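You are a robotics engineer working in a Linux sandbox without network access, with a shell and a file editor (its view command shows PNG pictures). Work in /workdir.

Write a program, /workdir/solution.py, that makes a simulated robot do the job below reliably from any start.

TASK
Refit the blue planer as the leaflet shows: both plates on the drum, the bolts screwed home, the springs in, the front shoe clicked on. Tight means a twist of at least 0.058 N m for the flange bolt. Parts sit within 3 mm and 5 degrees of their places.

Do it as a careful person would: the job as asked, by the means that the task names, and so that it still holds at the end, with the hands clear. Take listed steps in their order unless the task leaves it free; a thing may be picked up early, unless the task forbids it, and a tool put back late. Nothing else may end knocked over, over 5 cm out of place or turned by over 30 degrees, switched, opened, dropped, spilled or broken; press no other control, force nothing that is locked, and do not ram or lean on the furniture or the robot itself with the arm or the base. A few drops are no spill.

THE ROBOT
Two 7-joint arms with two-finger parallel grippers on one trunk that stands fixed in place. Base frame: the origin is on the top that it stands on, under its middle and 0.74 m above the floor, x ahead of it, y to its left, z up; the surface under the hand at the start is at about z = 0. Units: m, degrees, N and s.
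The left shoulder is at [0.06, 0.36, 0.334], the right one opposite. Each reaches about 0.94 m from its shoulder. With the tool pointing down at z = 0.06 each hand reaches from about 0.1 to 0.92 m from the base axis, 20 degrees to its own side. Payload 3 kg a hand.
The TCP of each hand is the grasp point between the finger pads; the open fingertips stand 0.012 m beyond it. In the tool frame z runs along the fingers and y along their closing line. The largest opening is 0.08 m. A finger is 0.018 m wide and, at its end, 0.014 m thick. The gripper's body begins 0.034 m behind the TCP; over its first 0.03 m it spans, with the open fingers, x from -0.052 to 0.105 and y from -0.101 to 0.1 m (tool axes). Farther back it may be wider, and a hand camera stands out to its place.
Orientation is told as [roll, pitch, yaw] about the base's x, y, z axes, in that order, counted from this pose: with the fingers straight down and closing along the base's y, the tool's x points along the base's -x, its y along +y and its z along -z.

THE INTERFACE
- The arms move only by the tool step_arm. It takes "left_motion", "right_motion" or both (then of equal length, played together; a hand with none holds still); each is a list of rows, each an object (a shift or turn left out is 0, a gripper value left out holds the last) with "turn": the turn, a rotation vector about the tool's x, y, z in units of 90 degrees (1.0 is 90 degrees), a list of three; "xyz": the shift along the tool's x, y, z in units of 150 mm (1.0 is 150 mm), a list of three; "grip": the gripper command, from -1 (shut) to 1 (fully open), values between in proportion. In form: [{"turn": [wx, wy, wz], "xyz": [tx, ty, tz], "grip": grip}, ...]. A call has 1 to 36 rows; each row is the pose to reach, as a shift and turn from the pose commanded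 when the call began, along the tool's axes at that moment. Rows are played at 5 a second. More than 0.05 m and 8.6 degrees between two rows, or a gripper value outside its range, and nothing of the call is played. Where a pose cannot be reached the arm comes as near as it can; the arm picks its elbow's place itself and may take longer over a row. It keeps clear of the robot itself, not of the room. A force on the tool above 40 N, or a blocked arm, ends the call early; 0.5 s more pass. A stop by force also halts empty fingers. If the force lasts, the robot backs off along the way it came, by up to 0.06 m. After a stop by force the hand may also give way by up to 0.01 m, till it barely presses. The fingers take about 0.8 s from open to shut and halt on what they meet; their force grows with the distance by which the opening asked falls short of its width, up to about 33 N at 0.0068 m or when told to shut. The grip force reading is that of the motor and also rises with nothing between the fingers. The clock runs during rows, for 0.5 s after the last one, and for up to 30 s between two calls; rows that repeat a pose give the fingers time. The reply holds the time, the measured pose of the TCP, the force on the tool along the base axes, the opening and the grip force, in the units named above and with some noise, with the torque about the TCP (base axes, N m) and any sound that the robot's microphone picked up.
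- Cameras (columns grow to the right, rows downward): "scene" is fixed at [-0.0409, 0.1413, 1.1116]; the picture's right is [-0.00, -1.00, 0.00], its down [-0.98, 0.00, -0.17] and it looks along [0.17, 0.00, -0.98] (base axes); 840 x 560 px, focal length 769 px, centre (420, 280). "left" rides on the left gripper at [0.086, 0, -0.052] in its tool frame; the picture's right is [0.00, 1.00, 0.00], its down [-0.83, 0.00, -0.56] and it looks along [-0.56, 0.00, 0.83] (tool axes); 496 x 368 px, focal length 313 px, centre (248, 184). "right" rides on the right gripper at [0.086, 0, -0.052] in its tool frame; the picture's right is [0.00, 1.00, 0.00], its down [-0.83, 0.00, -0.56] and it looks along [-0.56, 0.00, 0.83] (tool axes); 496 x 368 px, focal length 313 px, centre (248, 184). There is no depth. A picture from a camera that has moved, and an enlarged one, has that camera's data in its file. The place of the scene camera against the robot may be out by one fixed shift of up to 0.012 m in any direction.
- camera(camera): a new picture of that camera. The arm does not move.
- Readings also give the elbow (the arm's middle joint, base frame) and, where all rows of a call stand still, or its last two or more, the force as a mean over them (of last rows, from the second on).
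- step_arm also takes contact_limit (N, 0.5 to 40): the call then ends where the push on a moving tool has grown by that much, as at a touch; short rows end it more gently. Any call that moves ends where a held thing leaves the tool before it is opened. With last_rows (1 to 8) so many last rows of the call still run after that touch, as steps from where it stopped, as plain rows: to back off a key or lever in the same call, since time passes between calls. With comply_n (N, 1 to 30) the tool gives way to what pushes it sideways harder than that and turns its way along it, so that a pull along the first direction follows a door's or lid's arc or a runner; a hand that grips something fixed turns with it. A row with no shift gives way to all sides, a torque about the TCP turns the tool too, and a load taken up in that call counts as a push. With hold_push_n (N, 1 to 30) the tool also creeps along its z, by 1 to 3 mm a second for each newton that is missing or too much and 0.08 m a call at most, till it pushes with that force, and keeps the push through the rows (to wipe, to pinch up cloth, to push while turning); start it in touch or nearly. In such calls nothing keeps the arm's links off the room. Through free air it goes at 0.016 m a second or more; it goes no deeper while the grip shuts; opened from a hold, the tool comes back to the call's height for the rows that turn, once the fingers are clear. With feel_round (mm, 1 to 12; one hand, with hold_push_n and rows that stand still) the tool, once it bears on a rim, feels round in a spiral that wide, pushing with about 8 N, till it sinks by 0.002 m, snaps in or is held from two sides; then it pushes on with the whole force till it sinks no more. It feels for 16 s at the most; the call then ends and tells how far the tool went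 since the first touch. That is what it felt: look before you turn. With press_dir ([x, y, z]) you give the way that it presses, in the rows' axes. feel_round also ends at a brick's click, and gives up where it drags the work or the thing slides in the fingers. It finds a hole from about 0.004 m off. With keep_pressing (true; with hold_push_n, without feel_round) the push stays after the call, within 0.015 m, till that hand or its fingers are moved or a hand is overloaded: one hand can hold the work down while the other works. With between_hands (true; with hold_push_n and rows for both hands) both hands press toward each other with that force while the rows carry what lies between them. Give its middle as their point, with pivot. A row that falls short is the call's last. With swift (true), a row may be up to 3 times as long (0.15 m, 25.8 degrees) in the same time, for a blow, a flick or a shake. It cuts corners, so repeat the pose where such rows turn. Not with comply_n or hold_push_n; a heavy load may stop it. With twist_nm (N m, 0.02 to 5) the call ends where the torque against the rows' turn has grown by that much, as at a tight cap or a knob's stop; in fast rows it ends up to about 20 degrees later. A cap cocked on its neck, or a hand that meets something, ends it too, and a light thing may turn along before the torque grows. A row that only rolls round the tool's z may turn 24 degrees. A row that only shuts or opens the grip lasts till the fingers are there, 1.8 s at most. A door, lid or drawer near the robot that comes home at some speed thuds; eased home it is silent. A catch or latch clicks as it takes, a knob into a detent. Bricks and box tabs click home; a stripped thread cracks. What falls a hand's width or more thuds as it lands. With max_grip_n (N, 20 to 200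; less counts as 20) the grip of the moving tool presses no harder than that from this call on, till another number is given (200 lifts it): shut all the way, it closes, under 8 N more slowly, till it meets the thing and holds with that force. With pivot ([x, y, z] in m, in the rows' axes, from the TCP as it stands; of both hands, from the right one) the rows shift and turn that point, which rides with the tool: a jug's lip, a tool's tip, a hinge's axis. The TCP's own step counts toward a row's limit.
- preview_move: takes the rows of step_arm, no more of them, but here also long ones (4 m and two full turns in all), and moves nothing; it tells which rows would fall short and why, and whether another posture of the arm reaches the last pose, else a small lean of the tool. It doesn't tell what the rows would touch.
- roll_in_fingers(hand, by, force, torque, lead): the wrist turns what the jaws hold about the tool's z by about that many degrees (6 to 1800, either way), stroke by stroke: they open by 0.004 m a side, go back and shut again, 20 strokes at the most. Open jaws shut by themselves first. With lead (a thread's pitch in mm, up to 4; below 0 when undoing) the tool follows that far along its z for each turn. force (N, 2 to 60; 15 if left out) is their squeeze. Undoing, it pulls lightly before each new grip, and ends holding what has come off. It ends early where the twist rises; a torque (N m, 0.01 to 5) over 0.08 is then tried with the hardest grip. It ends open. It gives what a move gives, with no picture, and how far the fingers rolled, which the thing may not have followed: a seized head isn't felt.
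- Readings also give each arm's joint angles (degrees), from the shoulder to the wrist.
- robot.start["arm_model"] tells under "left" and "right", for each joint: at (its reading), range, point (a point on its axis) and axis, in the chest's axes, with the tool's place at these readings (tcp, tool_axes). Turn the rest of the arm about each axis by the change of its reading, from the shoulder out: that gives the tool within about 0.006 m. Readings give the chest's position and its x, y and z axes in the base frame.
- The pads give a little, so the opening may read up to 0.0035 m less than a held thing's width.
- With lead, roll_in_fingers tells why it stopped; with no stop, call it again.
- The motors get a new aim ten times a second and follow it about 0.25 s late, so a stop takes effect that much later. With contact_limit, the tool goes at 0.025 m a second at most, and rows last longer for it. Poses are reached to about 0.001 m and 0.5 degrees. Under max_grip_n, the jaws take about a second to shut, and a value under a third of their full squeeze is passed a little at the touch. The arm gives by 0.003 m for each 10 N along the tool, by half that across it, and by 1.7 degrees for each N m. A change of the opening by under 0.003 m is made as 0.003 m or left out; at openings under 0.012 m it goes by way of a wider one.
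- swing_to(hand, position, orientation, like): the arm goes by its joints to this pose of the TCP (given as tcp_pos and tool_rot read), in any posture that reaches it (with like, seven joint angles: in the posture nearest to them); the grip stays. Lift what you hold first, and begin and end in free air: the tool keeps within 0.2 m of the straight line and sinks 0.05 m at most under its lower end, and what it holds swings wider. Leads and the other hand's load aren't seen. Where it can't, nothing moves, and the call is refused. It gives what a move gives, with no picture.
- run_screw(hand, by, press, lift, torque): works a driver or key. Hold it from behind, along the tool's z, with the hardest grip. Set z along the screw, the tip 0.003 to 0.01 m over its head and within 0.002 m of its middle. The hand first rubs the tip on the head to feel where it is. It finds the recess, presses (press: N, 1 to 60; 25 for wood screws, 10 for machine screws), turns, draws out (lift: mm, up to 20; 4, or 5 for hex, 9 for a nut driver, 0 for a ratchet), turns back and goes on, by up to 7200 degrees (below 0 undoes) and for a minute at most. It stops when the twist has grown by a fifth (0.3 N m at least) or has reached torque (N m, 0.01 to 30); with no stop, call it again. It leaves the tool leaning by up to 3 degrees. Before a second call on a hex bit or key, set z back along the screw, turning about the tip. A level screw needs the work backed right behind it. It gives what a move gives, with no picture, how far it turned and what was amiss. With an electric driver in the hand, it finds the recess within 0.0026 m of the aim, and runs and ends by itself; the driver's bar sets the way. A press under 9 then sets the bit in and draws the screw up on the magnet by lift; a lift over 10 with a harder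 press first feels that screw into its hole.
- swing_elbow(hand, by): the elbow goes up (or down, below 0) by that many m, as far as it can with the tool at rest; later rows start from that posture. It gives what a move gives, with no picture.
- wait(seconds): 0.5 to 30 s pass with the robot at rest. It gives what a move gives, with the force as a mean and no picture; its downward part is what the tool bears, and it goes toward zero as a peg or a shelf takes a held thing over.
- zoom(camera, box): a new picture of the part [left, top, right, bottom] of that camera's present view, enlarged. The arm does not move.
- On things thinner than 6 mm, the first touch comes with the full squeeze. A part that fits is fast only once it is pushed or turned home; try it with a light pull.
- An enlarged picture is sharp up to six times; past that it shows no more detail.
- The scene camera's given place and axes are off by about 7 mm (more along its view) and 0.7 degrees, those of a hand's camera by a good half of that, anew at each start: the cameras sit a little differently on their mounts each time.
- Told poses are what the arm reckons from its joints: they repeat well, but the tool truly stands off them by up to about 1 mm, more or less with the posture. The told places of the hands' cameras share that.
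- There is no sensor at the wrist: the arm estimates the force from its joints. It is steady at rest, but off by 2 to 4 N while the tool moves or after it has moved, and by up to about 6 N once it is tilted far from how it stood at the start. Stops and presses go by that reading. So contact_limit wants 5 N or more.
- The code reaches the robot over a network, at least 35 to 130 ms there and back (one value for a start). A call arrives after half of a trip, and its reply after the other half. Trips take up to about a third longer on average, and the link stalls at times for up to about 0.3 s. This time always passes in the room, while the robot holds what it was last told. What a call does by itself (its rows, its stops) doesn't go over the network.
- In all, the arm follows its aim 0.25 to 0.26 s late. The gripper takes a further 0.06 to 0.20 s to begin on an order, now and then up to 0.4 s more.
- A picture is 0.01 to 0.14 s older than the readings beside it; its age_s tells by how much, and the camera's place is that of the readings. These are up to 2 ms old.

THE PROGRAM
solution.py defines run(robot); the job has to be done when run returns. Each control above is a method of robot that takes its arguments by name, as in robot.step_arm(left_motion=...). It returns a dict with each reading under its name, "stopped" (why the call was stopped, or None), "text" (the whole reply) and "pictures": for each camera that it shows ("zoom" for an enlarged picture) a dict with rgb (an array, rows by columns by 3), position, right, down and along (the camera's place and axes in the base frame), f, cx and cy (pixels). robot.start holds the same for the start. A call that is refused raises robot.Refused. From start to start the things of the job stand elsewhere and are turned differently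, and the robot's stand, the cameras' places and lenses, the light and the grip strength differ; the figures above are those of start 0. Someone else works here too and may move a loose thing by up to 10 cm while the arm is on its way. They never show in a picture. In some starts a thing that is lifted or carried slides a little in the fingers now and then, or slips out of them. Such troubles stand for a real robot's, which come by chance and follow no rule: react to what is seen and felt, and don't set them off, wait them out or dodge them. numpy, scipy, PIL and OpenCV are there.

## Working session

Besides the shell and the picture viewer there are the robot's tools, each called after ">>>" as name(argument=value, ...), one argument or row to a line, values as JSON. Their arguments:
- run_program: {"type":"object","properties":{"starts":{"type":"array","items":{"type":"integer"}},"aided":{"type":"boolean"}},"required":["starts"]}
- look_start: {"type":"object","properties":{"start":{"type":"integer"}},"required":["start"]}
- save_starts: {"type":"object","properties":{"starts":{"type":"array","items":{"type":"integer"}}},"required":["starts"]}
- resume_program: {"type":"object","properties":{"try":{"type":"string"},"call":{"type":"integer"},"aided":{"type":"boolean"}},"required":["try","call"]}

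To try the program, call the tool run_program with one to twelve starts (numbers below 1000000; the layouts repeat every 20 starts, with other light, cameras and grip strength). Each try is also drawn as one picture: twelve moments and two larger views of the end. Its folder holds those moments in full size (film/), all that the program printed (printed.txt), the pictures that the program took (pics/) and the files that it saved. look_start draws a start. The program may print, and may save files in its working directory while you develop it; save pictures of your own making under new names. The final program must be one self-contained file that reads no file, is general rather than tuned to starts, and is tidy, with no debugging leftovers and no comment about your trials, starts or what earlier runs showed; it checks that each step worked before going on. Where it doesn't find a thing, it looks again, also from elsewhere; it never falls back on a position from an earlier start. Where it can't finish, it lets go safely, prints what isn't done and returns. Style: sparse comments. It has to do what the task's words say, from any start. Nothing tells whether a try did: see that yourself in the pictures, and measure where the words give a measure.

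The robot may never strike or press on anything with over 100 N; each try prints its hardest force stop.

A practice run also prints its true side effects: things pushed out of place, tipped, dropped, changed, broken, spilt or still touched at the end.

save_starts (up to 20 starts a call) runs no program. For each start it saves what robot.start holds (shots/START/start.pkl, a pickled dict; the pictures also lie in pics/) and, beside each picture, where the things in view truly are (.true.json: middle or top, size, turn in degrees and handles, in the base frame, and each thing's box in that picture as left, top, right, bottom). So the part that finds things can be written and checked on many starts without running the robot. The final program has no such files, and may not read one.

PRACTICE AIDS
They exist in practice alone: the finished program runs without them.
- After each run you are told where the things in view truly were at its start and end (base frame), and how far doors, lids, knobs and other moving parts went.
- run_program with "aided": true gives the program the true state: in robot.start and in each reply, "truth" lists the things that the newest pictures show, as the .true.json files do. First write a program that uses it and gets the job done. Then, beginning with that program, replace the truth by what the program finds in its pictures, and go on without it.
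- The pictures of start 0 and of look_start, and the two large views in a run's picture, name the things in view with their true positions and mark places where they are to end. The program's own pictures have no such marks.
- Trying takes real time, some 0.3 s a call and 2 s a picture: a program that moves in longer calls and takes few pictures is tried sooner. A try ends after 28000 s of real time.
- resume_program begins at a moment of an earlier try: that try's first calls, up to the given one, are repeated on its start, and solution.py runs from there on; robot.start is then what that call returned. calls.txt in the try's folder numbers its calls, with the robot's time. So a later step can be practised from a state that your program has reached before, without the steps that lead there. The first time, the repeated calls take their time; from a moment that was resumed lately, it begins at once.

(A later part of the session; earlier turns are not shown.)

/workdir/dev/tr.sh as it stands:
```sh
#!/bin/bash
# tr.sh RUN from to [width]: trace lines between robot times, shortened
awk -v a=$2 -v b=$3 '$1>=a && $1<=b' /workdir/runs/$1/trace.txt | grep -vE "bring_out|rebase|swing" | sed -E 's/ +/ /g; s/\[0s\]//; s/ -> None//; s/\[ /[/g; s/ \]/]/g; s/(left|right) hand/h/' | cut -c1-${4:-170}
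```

```bash
cd /workdir && dev/tr.sh 054_start8 510 1170 175 | grep -vE "^ *[0-9]* (scan|preview|lay$|recover|PRINT|set_down|look_again)" | sed -E 's/touche now lies on the r?o?w? ?//' | head -70
```

```text
 512 stop: row 3 (h): at [-126.77 -168.25 -106.46] F [-2. -1. 1.] o 22.9
 513 stop: row 3 (h): at [-126.77 -168.35 -106.46] F [-2.4 -1.2 0.5] o 22.9
 513 rock -> [-126.4 -167.6 -135.5] [1s] 
 526 examine -> front shoe@[-126.7 -166.8 -135.7] yaw 11 tilt 0 err [0.7 0.1 -0.7] tilt 0 [0.25, 0.23, 1.43] [9s] 
 545 pick (grip front shoe@[-126.4 -166.8 -135.2] yaw 11 tilt 0 err [0.9 0. -31.2] tilt 0 tool [-126.7 -166.8 -113.2 0. -0. 10.5] w 58 o 65.0) [1s] 
 548 stop: row 8 (h): the held thing left the to ['heard: thud'] at [-102.05 -145.76 74.8] F [-2.2 -0.7 0.3] o 0.0
 548 insert RAISED Trouble the left arm was stopped: stopped in row 8 (h): the held thing left the tool; the commanded pose is now the measured one []
 561 examine -> front shoe@[-123.1 -181.2 -138.2] yaw 11 tilt 42 err [0.2 0.7 -0.2] tilt 42 [0.19, 1.43, 1.43] [12s] 
 561 lay  
 584 stop: row 3 (h): at [-125.19 -170.48 -106.54] F [-1.5 -2.5 0.5] o 22.9
 585 stop: row 3 (h): at [-125.29 -170.58 -106.54] F [-1.4 -1.7 1.1] o 22.9
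 585 rock -> [-125.2 -170.4 -135.5] [1s] 
 598 examine -> front shoe@[-125.4 -170.3 -135.5] yaw 10 tilt 0 err [-0. 0.6 -0.4] tilt 0 [0.26, 0.17, 1.43] [7s] 
 616 pick (grip front shoe@[-125.1 -170.3 -135.4] yaw 10 tilt 0 err [0.3 -0.4 -31.4] tilt 0 tool [-125.4 -170.3 -113. -0. -0. 10.4] w 58 o 65.0) [1s] 
 619 stop: row 11 (h): the held thing left the t ['heard: thud'] at [-30.51 -83.71 74.96] F [-2.1 -1.8 -1.] o 0.8
 619 insert RAISED Trouble the left arm was stopped: stopped in row 11 (h): the held thing left the tool; the commanded pose is now the measured one []
 666 examine -> front shoe@[-82.9 -175.6 -134.9] yaw 166 tilt 180 err [0.5 0.3 0.1] tilt 180 [0.38, 1.42, 1.42] [11s] 
 666 lay  
 697 pick (grip front shoe@[-82.8 -175.8 -135.1] yaw 166 tilt 180 err [0.5 0.1 -31.] tilt 180 tool [-95.6 -172.5 -136.3 -2.4 -19.9 -13.9] w 58 o 65.1)  
 708 move_out -> [-190. -180. -152.] [7s] 
 721 examine -> front shoe@[-190.1 -180.5 -134.9] yaw 166 tilt 180 err [0.3 0.4 0.1] tilt 180 [0.2, 1.36, 1.36] [12s] 
 744 pick (grip front shoe@[-190.1 -180.8 -134.8] yaw 166 tilt 180 err [0.3 0.1 -31.8] tilt 180 tool [-223.2 -172.1 -135.7 -2.8 -19.8 -14.1] w 58 o 65.0) [1s] 
 747 stop: row 7 (h): the held thing left the to at [-223.14 -171.45 84.38] F [-1. -0.9 -0.4] o 0.0
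 747 lay RAISED Trouble the left arm was stopped: stopped in row 7 (h): the held thing left the tool; the commanded pose is now the measured one []
 760 examine -> front shoe@[-191.8 -180.1 -134.9] yaw 166 tilt 180 err [0.6 -0.2 0.1] tilt 180 [0.2, 1.38, 1.38] [11s] 
 783 pick (grip front shoe@[-191.5 -180.1 -134.8] yaw 166 tilt 180 err [-0.2 -0.3 -31.8] tilt 180 tool [-224.8 -171.6 -135.6 -2.9 -19.7 -14.2] w 58 o 65.0)  
 796 lay -> [-190. -180. -152.] [2s] 
 808 examine -> front shoe@[-191.2 -180.2 -111.3] yaw 177 tilt 90 err [0.2 -0.3 -0.3] tilt 90 [0.15, 0.31, 1.34] [11s] 
 836 pick (grip front shoe@[-191.5 -179.9 -111.1] yaw -161 tilt 90 err [0.9 -0. -28.1] tilt 88 tool [-213.3 -167.5 -109. -63.9 17.2 137.8] w 58 o 65.0)  
 841 in_hand -> [4. 0. 11.9 0.1 39.8 0.1]  slid [-0.1 0. 3.6 0.1 -0.2 0.]
 844 stop: row 6 (h): at [4.17 -56.19 48.03] F [-2.3 0.3 1.4] o 57.1
 846 stop: row 3 (h): at [4.17 -56.29 47.73] F [-2.5 -0.3 -0.2] o 57.1
 864 in_hand -> [3.9 -0. 11.7 0.1 38.6 -0.]  slid [0.2 -0. -0.3 -0.1 -1.2 -0.1]
 868 stop: row 8 (h): at [5.34 -55.59 44.57] F [-0.2 0. -1.2] o 57.1
 869 stop: row 3 (h): at [5.44 -56.39 44.47] F [-1.8 -0.7 0.4] o 57.1
 883 stop: row 2 (h): it sank and bears again, o at [7.63 -56.19 31.07] F [-3.1 -1. 0.6] o 57.3
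 885 in_hand -> [3.9 -0. 12.9 0.5 39. 0.4]  slid [-0.1 0.1 1.3 0.5 0.5 0.2]
 888 stop: row 7 (h): at [5.25 -55.94 48.22] F [-3.5 -1.1 -0.3] o 57.3
 890 stop: row 3 (h): at [5.35 -56.04 48.22] F [-3.2 -0.7 0.] o 57.3
 903 stop: row 2 (h): it sank and bears again, o at [4.35 -58.14 44.42] F [-2.4 -1.1 0.6] o 57.4
 903 insert RAISED Trouble the front shoe did not go in []
 912 stop: row 8 (h): at [-213.66 -166.71 -100.72] F [0.2 -2.3 1.9] o 57.1
 914 stop: row 2 (h): at [-214.36 -166.81 -100.72] F [-0.3 -1.4 1.5] o 57.1
 933 examine [0.31, 0.32, 0.24] [23s] 
 967 examine [0.2, 0.31, 0.19] [24s] 
 1008 examine [0.37, 0.36, 0.16] [23s] 
 1041 examine [0.24, 0.33, 0.22] [29s] 
 1086 examine -> front shoe@[-189. -181.5 -110.9] yaw -167 tilt 90 err [0.9 -0.1 -0.3] tilt 90 [0.12, 0.3, 1.32] [10s] 
 1114 pick (grip front shoe@[-189.4 -181.3 -110.7] yaw -131 tilt 90 err [0.6 0.2 -32.1] tilt 90 tool [-211.1 -168.8 -108.7 -64.1 17.2 138.] w 58 o 65.0)  
 1118 in_hand -> [4.1 0. 8. 0.1 40.7 0.1]  slid [-0.1 0. -0.2 0.1 0.7 0.1]
 1122 stop: row 6 (h): at [2.07 -56.12 46.04] F [-2.7 0.8 -0.7] o 57.6
 1125 stop: row 13 (h): at [1.56 -55.82 23.34] F [-3.8 -1.6 1.5] o 57.6
 1128 insert  
 1140 inspect -> front shoe@[-0.5 -56. -1.9] yaw -0 tilt 0 err [0.3 0.5 -0.2] tilt 0 [1.4] [1s] 
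 1146 stop: row 6 (h): at [0.47 -55.61 27.16] F [-2.1 -0.2 1.7] o 12.4
 1148 stop: row 3 (h): at [0.67 -56.41 27.06] F [-1.5 -0.3 2.2] o 12.4
 1157 stop: None ['heard: snap'] at [0.47 -56.01 25.86] F [-3.49 3.1 20.5] o 12.3
 1159 click ([0. -56. 13.5 0. 0. 0.]) -> True  
 1164 inspect -> front shoe@[-0.4 -56.2 -3.] yaw -0 tilt 0 err [0.5 0.3 -0.2] tilt 0 [1.44] [1s] 
```

```bash
cd /workdir; ls; ls dev src; cat dev/build.sh; cat dev/cap.py; wc -l src/*
```

```text
dev
pics
runs
shots
solution.py
src
start0
view
dev:
bal.py
base0.py
build.sh
bundle.py
cal010.pkl
cap.py
drops.py
ds.py
e1.py
e2.py
e3.py
e4.py
e5.py
e6.py
e7.py
ed.py
env.py
fake.py
g1.py
g2.py
g3.py
lay.py
lib.py
m0.py
m1.py
m2.py
mont.py
mounts010.pkl
mounts010b.pkl
noscrew.py
off.py
ortho.py
parts0.py
pics.py
poses028.pkl
pv.py
rec.py
shoes.pkl
snap.py
src_v1
src_v2
src_v3
src_v4
src_v5
src_v6
state.py
sum.sh
t.py
t10.py
t11.py
t11b.py
t12.py
t13.py
t14.py
t15.py
t16.py
t17.py
t18.py
t19.py
t2.py
t20.py
t21.py
t22.py
t23.py
t24.py
t25.py
t26.py
t27.py
t28.py
t29.py
t3.py
t30.py
t4.py
t5.py
t6.py
t7.py
t8.py
t9.py
t9b.py
t_arm.py
t_cal.py
t_cal2.py
t_f0.py
t_f1.py
t_fit.py
t_hand.py
t_parts.py
t_planer.py
t_rec.py
t_tiles.py
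tr.sh
trace.py
tri.py
tri2.py
x1.py
x2.py
x3.py
x4.py
x5.py
x6.py

src:
01_math.py
02_models.py
03_vision.py
04_kinematics.py
05_hand.py
06_calib.py
07_room.py
08_search.py
09_work.py
10_shift.py
11_fit.py
#!/bin/bash
# build.sh [extra files...] : concatenates src/*.py (+ extras) into solution.py ; lib.py = src only
cd /workdir; cat src/*.py > dev/lib.py; cat src/*.py "$@" > solution.py
cd /tmp && python3 -c "import runpy; runpy.run_path('/workdir/solution.py')" && echo built


class _Cap(BaseException): pass
_read_cap = Hand.read
_T0 = [None]
def _capped_read(self, reply):
    _read_cap(self, reply)
    if _T0[0] is None: _T0[0] = _time.time()
    if reply.get('clock', 0) > _LIMIT[0] or _time.process_time() > _LIMIT[1]: raise _Cap()
Hand.read = _capped_read
_LIMIT = [1300, 500]
_run = run
def run(robot):
    try: _run(robot)
    except _Cap: print('CAPPED')
  201 src/01_math.py
  125 src/02_models.py
  288 src/03_vision.py
   91 src/04_kinematics.py
  135 src/05_hand.py
   50 src/06_calib.py
  179 src/07_room.py
  176 src/08_search.py
  288 src/09_work.py
  228 src/10_shift.py
  119 src/11_fit.py
 1880 total
```

```bash
cd /workdir; cat src/11_fit*
```

```text
# ---------------------------------------------------------------- the job

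# How far a part may be beside and above its seat, and turned: when home, and when only set on it.
HOME = 1.6, 1.5, 3
ROUGHLY = {BOLT: (2.5, 8, 14), SPRING: (2, 4.5, 8), SHOE: (2.5, 5, 5)}


def in_place(thing, seat, beside, above, turn):
    if not thing:
        return False
    kind = thing.kind
    off = thing.middle - carry(seat, kind.middle)
    yaw = (heading(thing.pose[:3, 0]) + kind.symmetry / 2) % kind.symmetry - kind.symmetry / 2
    return np.hypot(*off[:2]) < beside and off[2] < above and thing.tilt < turn and (kind.round or abs(yaw) < turn)


class Fitter(Shifter):
    """Brings the parts to their seats and makes them fast."""

    def fetch(self, kind, seat):
        goals = entries(kind, seat)
        for _ in range(12):
            things = self.seek(kind)
            if self.bring(self.roomy(grip for thing in things for grip in grips(thing)), goals):
                return
            self.shift(things, goals)
        raise NoWay(f'the {kind.name} cannot be got at')

    def screw(self, bolt, seat):
        """Turn a started bolt home, a sixth of a turn at a time; True if it came tight."""
        hand, top = self.hand, min(bolt.pose[2, 3], seat[2, 3] + BOLT_TRAVEL)

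        def tool(yaw, top):
            return at(*seat[:2, 3], max(top, seat[2, 3])) @ rz(yaw) @ leaning(0, BOLT.depth)

        for start in (30, -150):
            stroke = [tool(start - a, 0) for a in (0, 30, 60)]
            if self.can_reach(at(z=HOVER) @ stroke[0], stroke):
                break
        yaw = start - (start + 5 - heading(bolt.pose[:3, 0])) % 60 + 5
        self.travel(tool(yaw, top + 12), stroke, 16)
        if hand.feel(tool(yaw, top), 6, 15) and hand.tool[2, 3] > tool(yaw, top + 2)[2, 3]:
            raise Trouble('the fingers met something on their way to the bolt')
        for _ in range(38):
            by = max(10, yaw - start + 60)
            tight = hand.roll(by, TIGHT)
            if tight:
                break
            yaw, top = yaw - by + 60, top - by / 360
            hand.play(turning(hand.aim, seat[:3, 3], 40, 20) + [tool(yaw, top)] * 2, 16)
        hand.move(at(z=HOVER) @ hand.aim, speed=50)
        return tight

    def click(self, seat):
        """Press the shoe down ever harder, giving way to side forces; True if it was heard to take."""
        hand = self.hand
        tools = [seat @ rz(yaw) @ leaning(0, 0) for yaw in (0, 180, 90, -90)]
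        if not any(self.can_reach(at(z=HOVER) @ T, [T]) and self.approach(T, [], 12) for T in tools):
            raise NoWay('the shoe cannot be pressed')
        hand.move(at(z=8 - HOVER) @ hand.aim, speed=60)
        hand.feel(at(z=-10) @ hand.aim, 6, 10)
        for _ in range(18):
            step = at(*0.12 * hand.force[:2], -1.3)
            if not hand.play([step @ hand.aim] * 3) or hand.heard_snap or hand.force[2] > 34:
                break
        hand.move(at(z=HOVER + 10) @ hand.aim, speed=50)
        return hand.heard_snap

    def attempt(self, kind, seat):
        """Bring a part to its seat unless one is there, make it fast, and see whether it is home."""
        if not self.delivered:
            self.fetch(kind, seat)
        thing = self.inspect(kind, seat)
        if not in_place(thing, seat, *ROUGHLY.get(kind, HOME)):
            print(f'The {kind.name} is not on its seat.')
            self.delivered, self.lost_at = False, seat[:3, 3]
            self.forget()
            self.note(thing)
            return False
        if kind in (BOLT, SHOE):
            fast = self.screw(thing, seat) if kind is BOLT else self.click(seat)
            thing = fast and self.inspect(kind, seat)
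            if not in_place(thing, seat, *HOME):
                raise Trouble(f'the {kind.name} is not home')
        thing.seated = True
        self.things.append(thing)
        return True

    def fit_part(self, kind, seat):
        """True once the part is home. Where one arm finds no way, the other has a go."""
        sides = ['left', 'right'] if kind in (SPRING, SHOE) else ['right', 'left']
        patience = 15
        self.start_afresh()
        while patience > 0:
            patience -= 1
            try:
                self.bring_out(sides[0])
                if self.attempt(kind, seat):
                    return True
            except (Trouble, self.robot.Refused) as trouble:
                print(f'Setback: {trouble}.')
                self.recover()
                if isinstance(trouble, NoWay):
                    sides.reverse()
                    self.visited = []
                    patience -= 3
        return False


def run(robot):
    fitter = Fitter(robot)
    for done, (kind, seat) in enumerate(SEATS):
        if not fitter.fit_part(kind, seat):
            print('Not done: ' + ', '.join(kind.name for kind, _ in SEATS[done:]) + '.')
            break
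    with suppress(Trouble, robot.Refused):
        fitter.hand.move(raised(fitter.hand.aim, SWING_HEIGHT))
```

```bash
cd /workdir; cat dev/rec.py dev/trace.py dev/sum.sh; cat src/05_hand.py
```

```text
import pickle as _pk, time as _time, sys as _sys
_VIEWS = []
_TRUTH = [None]
_look = Hand.look
def _rec_look(self, *a, **k):
    v = _look(self, *a, **k)
    f, tags = _sys._getframe(1), []
    while f and len(tags) < 4:
        tags.append(f.f_code.co_name); f = f.f_back
    _VIEWS.append(dict(side=self.side, tool=v.tool, told=v.told, told_mount=self.told_mount, read=self.tool, aim=self.aim, base=self.linkage.base, calibrated=self.calibrated, opening=v.opening, mount=self.mount, tag='<'.join(tags), note=_NOTE[0], q=self.q, truth=_TRUTH[0]))
    _pk.dump(_VIEWS, open('views.pkl', 'wb'))
    return v
_NOTE = [None]
Hand.look = _rec_look
_read = Hand.read
def _rec_read(self, reply):
    _read(self, reply)
    if reply.get('truth'): _TRUTH[0] = reply['truth']
Hand.read = _rec_read
np.set_printoptions(precision=2, suppress=True, linewidth=160)


_CLOCK = [0]
_LOG = open('trace.txt', 'w')
def _say(*a): print('%5.0f' % _CLOCK[0], *a, file=_LOG, flush=True)
_read2 = Hand.read
def _tr_read(self, reply):
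    _read2(self, reply); _CLOCK[0] = reply.get('clock', 0)
    heard = [l for l in reply['text'].split('\n') if 'heard' in l.lower()]
    if reply['stopped'] or heard: _say('   stop:', str(reply['stopped']).replace('the force on the tool ','').replace('changed by as much as was asked','touch').replace('stopped in ','').replace('; the commanded pos','')[:150 if 'limit' in str(reply['stopped']) else 45], heard or '', 'at', self.tool[:3, 3], 'F', self.force, 'o %.1f' % self.opening)
Hand.read = _tr_read
_NAMES = {'setting plate': 'setting', 'clamp plate': 'clamp', 'bolt': 'bolt', 'spring': 'spring', 'front shoe': 'front shoe'}
def _true(cell, thing):
    ts = [t for t in _TRUTH[0] or [] if _NAMES[thing.kind.name] in t['name']]
    if not ts: return ''
    cs = [carry(cell.hand.linkage.base, np.array(t['centre']) * 1000) for t in ts]
    k = int(np.argmin([np.linalg.norm(c - thing.middle) for c in cs]))
    return 'err %s tilt %d' % ((thing.middle - cs[k]).round(1), ts[k]['tilt'])
def _show(cell, r):
    if isinstance(r, Thing):
        cell.hand.read(cell.robot.wait(seconds=0.5)) if 0 else None
        return '%s@%s yaw %.0f tilt %.0f %s' % (r.kind.name, r.middle.round(1), heading(r.pose[:3, 0]), r.tilt, _true(cell, r))
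    if isinstance(r, Kind): return r.name
    if isinstance(r, Grip): return 'grip %s tool %s w %.0f o %.1f' % (_show(cell, r.thing), _show(cell, r.tool), r.hold.width, r.opening)
    if isinstance(r, np.ndarray): return str(untwist(r @ DOWN if r[2, 2] < 0 else r).round(1) if r.shape == (4, 4) else r.round(1))
    if isinstance(r, (tuple, list)): return '(' + ', '.join(_show(cell, x) for x in r[:4]) + ')'
    if isinstance(r, float): return '%.1f' % r
    return str(r)[:40]
def _wrap(cls, name, args=True):
    f = getattr(cls, name, None)
    if f is None: return
    def g(self, *a, **k):
        t0 = _time.process_time(); _WORTH.clear()
        try: r = f(self, *a, **k)
        except Exception as e:
            _say(name, _show(self, a) if args else '', 'RAISED', type(e).__name__, e, _WORTH[-3:]); raise
        _say(name, _show(self, a) if args else '', '->', _show(self, r), _WORTH[-3:] or '', '[%.0fs]' % (_time.process_time() - t0), 'slid %s' % untwist(r @ inv(a[1])).round(1) if name == 'in_hand' else '')
        _WORTH.clear()
        return r
    setattr(cls, name, g)
_WORTH = []
_best, _pol = best_of, polish
def polish(*a):
    r = _pol(*a)
    if _sys._getframe(1).f_code.co_name != '<genexpr>': _WORTH.append(round(r[1], 2))
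    return r
def best_of(*a):
    r = _best(*a); _WORTH.append(round(r[1], 2)); return r
for _n in ('bring_out', 'scan', 'look_again', 'click', 'nudge', 'recover'): _wrap(Fitter, _n)
for _n in ('examine', 'inspect', 'in_hand', 'insert', 'screw', 'drag', 'rock', 'lay', 'move_out', 'set_down', 'scan_planer'): _wrap(Fitter, _n, False)
_wrap(Fitter, 'pick')
_rebase = Hand.rebase
def _tr_rebase(self, T):
    if self.calibrated: _say('   rebase', T[:3, 3])
    _rebase(self, T)
Hand.rebase = _tr_rebase
_look3 = Hand.look
def _tr_look(self, *a, **k):
    cam, zoom = self.robot.camera, self.robot.zoom
    class R:
        def __getattr__(s, n):
            def call(**kw):
                r = getattr(robot, n)(**kw)
                if r.get('truth'): _TRUTH[0] = r['truth']
                return r
            return call
    robot, self.robot = self.robot, R()
    try: return _look3(self, *a, **k)
    finally: self.robot = robot
Hand.look = _tr_look
_swing = Hand.swing
def _tr_swing(self, q):
    _say('   swing', self.side, q.round()); _swing(self, q)
Hand.swing = _tr_swing
_SNAPS = []
def _snap(cell, tag):
    hands = {s: {k: v for k, v in vars(h).items() if k not in ('robot', 'linkage')} | {'linkage': dict(vars(h.linkage))} for s, h in cell.hands.items()}
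    things = [(t.kind.name, t.pose, t.seated) for t in cell.things]
    _SNAPS.append(dict(tag=tag, clock=_CLOCK[0], hands=hands, things=things, parked=set(cell.parked), side=cell.hand and cell.hand.side))
    _pk.dump(_SNAPS, open('snaps.pkl', 'wb'))
def _snapped(name):
    f = getattr(Fitter, name, None)
    if f is None: return
    def g(self, *a, **k):
        if self.hand: self.hand.read(self.robot.wait(seconds=0.5)); _snap(self, name + ' ' + _show(self, a))
        return f(self, *a, **k)
    setattr(Fitter, name, g)
for _n in ('fetch', 'screw'): _snapped(_n)
def _restore(robot, s):
    kinds = {k.name: k for k in (SETTING, CLAMP, BOLT, SPRING, SHOE)}
    init = Hand.__init__
    def fake(self, robot, side):
        self.heard_snap = False; vars(self).update(s['hands'][side]); self.robot = robot
        self.linkage = Linkage.__new__(Linkage); vars(self.linkage).update(s['hands'][side]['linkage'])
    Hand.__init__ = fake
    c = Fitter(robot); Hand.__init__ = init
    c.parked, c.hand = s['parked'], c.hands[s['side']]
    for n, T, seated in s['things']:
        c.things.append(Thing(kinds[n], T)); c.things[-1].seated = seated
    return c
_print = print
def print(*a, **k):
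    if not k: _say('PRINT', *a)
    _print(*a, **k)

def _tr_reaches(self, vias):
    r = self.robot.preview_move(**self.rows(vias))
    ok = self.side + ' hand would fall short' not in r
    if not ok: _say('   preview', len(vias), vias[-1][:3, 3], r['text'][:260].replace('\n', ' '))
    return ok
Hand.reaches = _tr_reaches
#!/bin/bash
# sum.sh NNN [pattern]: short trace of each start of a run
for d in $(ls -d /workdir/runs/$1_start* | sort -V); do echo "== $(basename $d)"; grep -E "${2:-PRINT|RAISED|None  \[|heard|left the tool}" $d/trace.txt | grep -vE "bring_out|insert  ->|scan \(|pick \(.*-> None|look_again.*-> None" | cut -c1-${3:-200}; done


# ---------------------------------------------------------------- one arm and its camera

class Hand:
    """Poses are in the base frame at first, and in the planer's frame once that is found."""

    def __init__(self, robot, side):
        self.robot, self.side = robot, side
        self.linkage = Linkage(robot.start, side)
        picture = robot.start['pictures'][side]
        self.f, self.frame = picture['f'], np.array(picture['rgb'].shape[1::-1], float)
        self.mount, self.told_mount, self.offsets, self.calibrated = MOUNT, MOUNT, [], False
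        self.bias, self.heard_snap = np.zeros(3), False
        self.read(robot.start)
        self.aim = self.tool

    def rebase(self, planer):
        self.linkage.base, self.tool, self.aim = (inv(planer) @ T for T in (self.linkage.base, self.tool, self.aim))

    def read(self, reply):
        side, told = self.side, np.eye(4)
        told[:3, :3] = Rotation.from_euler('xyz', reply[side + '_tool_rot'], degrees=True).as_matrix()
        told[:3, 3] = np.array(reply[side + '_tcp_pos']) * 1000
        self.tool = at(*-self.bias) @ self.linkage.base @ told @ DOWN
        self.q = np.array(reply[side + '_joint angles'], float)
        self.force = self.linkage.base[:3, :3] @ reply[side + '_ft_force']
        self.opening, self.stopped = reply[side + '_opening'] * 1000, reply['stopped']
        self.heard_snap |= 'snap' in reply['text'].partition('heard:')[2].partition('\n')[0]

    def rows(self, path, opening=None):
        grip = {} if opening is None else {'grip': float(np.clip(opening / 40 - 1, -1, 1))}
        steps = [untwist(inv(self.aim) @ T) for T in path]
        return {self.side + '_motion': [{'xyz': (v[:3] / 150).tolist(), 'turn': (v[3:] / 90).tolist(), **grip}
                                        for v in steps]}

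    def play(self, path, opening=None, **options):
        """Run through the poses; True unless the call was stopped."""
        for i in range(0, len(path), 36):
            part = path[i:i + 36]
            self.read(self.robot.step_arm(**self.rows(part, opening), **options))
            self.aim = self.tool if self.stopped or 'hold_push_n' in options else part[-1]
            if self.stopped:
                return False
        return True

    def reaches(self, vias):
        return self.side + ' hand would fall short' not in self.robot.preview_move(**self.rows(vias))

    def has_posture(self, goal):
        reply = self.robot.preview_move(**self.rows([goal]))
        return self.side + ' hand would fall short' not in reply or 'another posture' in reply['text']

    def move(self, *vias, speed=150, opening=None):
        """Straight through free air, made good once if the arm ends off the goal."""
        goal = vias[-1]
        for _ in range(2):
            if not self.play(polyline(self.aim, vias, speed / 5, 7.5) + [goal], opening):
                raise Trouble(f'the {self.side} arm was stopped: {self.stopped}')
            length, turn = gap(self.tool, goal)
            if length < 1.5 and turn < 0.8:
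                return
            self.aim, vias = self.tool, [goal]
        if length > 4 or turn > 2:
            raise Trouble(f'the {self.side} arm fell short')

    def feel(self, goal, limit=6, speed=12):
        """Slowly toward the goal; True on a touch. The force is only estimated, so it must be felt twice."""
        return not any(self.play(polyline(self.aim, [goal], speed / 5, 3) + [goal], contact_limit=limit)
                       for _ in range(2))

    def feel_round(self, reach):
        """Press down lightly and feel round for a hole."""
        self.play([self.aim] * 2, hold_push_n=5, feel_round=reach, press_dir=(-self.aim[2, :3]).tolist())

    def wipe(self, shift):
        """Move across while pressing down lightly."""
        self.play(polyline(self.aim, [at(*shift) @ self.aim], 2, 3), hold_push_n=6, press_dir=(-self.aim[2, :3]).tolist())

    def grip(self, opening):
        self.play([self.aim] * 2, opening)

    def roll(self, by, torque):
        """One stroke on a screw's head; True if the torque was reached."""
        self.read(self.robot.roll_in_fingers(hand=self.side, by=by, force=15, torque=torque, lead=1))
        self.aim = self.tool
        return 'torque asked' in (self.stopped or '')

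    def swing(self, q):
        goal = self.linkage.frames(q)[2]
        told = inv(self.linkage.base) @ goal @ DOWN
        turn = Rotation.from_matrix(told[:3, :3]).as_euler('xyz', degrees=True)
        self.read(self.robot.swing_to(hand=self.side, position=(told[:3, 3] / 1000).tolist(),
                                      orientation=turn.tolist(), like=q.tolist()))
        self.aim = self.tool
        if self.stopped:
            raise Trouble(f'the {self.side} arm was stopped: {self.stopped}')

    def swings(self, *postures):
        with suppress(self.robot.Refused):
            for q in postures:
                self.swing(q)
            return True
        return False

    def look(self, points=None, margin=0.0):
        """A picture, enlarged to the given points and a margin round them."""
        if points is None:
            picture = self.robot.camera(camera=self.side)['pictures'][self.side]
        else:
            seen = carry(inv(self.tool @ self.mount), np.atleast_2d(points))
            depth = seen[:, 2:].clip(30)
            uv = self.frame / 2 + self.f * seen[:, :2] / depth
            low, high = (uv - margin * self.f / depth).min(0), (uv + margin * self.f / depth).max(0)
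            half = self.frame / 2 * np.clip(((high - low) / self.frame).max(), 1 / 6, 1)
            middle = np.clip((low + high) / 2, half, self.frame - half)
            window = np.r_[middle - half, middle + half].round().astype(int).tolist()
            picture = self.robot.zoom(camera=self.side, box=window)['pictures']['zoom']
        told = self.linkage.base @ pose([picture[k] for k in ('right', 'down', 'along')], picture['position'])
        if not self.calibrated:
            self.offsets.append((inv(self.tool @ MOUNT) @ told)[2, 3])
            self.told_mount = MOUNT @ at(z=np.mean(self.offsets))
        view = View(picture, self, told, self.opening)
        if self.calibrated:
            # A picture's pose is steadier than the tool's reading.
            self.bias += 0.5 * (self.tool - view.tool)[:3, 3]
            self.aim = self.tool = view.tool
        return view


def facing(target, distance, yaw, pitch=34.25):
    """The tool's pose whose camera looks at the target; the default pitch looks straight down."""
    turn = rz(yaw) @ ry(pitch) @ DOWN @ MOUNT
    turn[:3, 3] = target - distance * turn[:3, 2]
    return turn @ inv(MOUNT)
```

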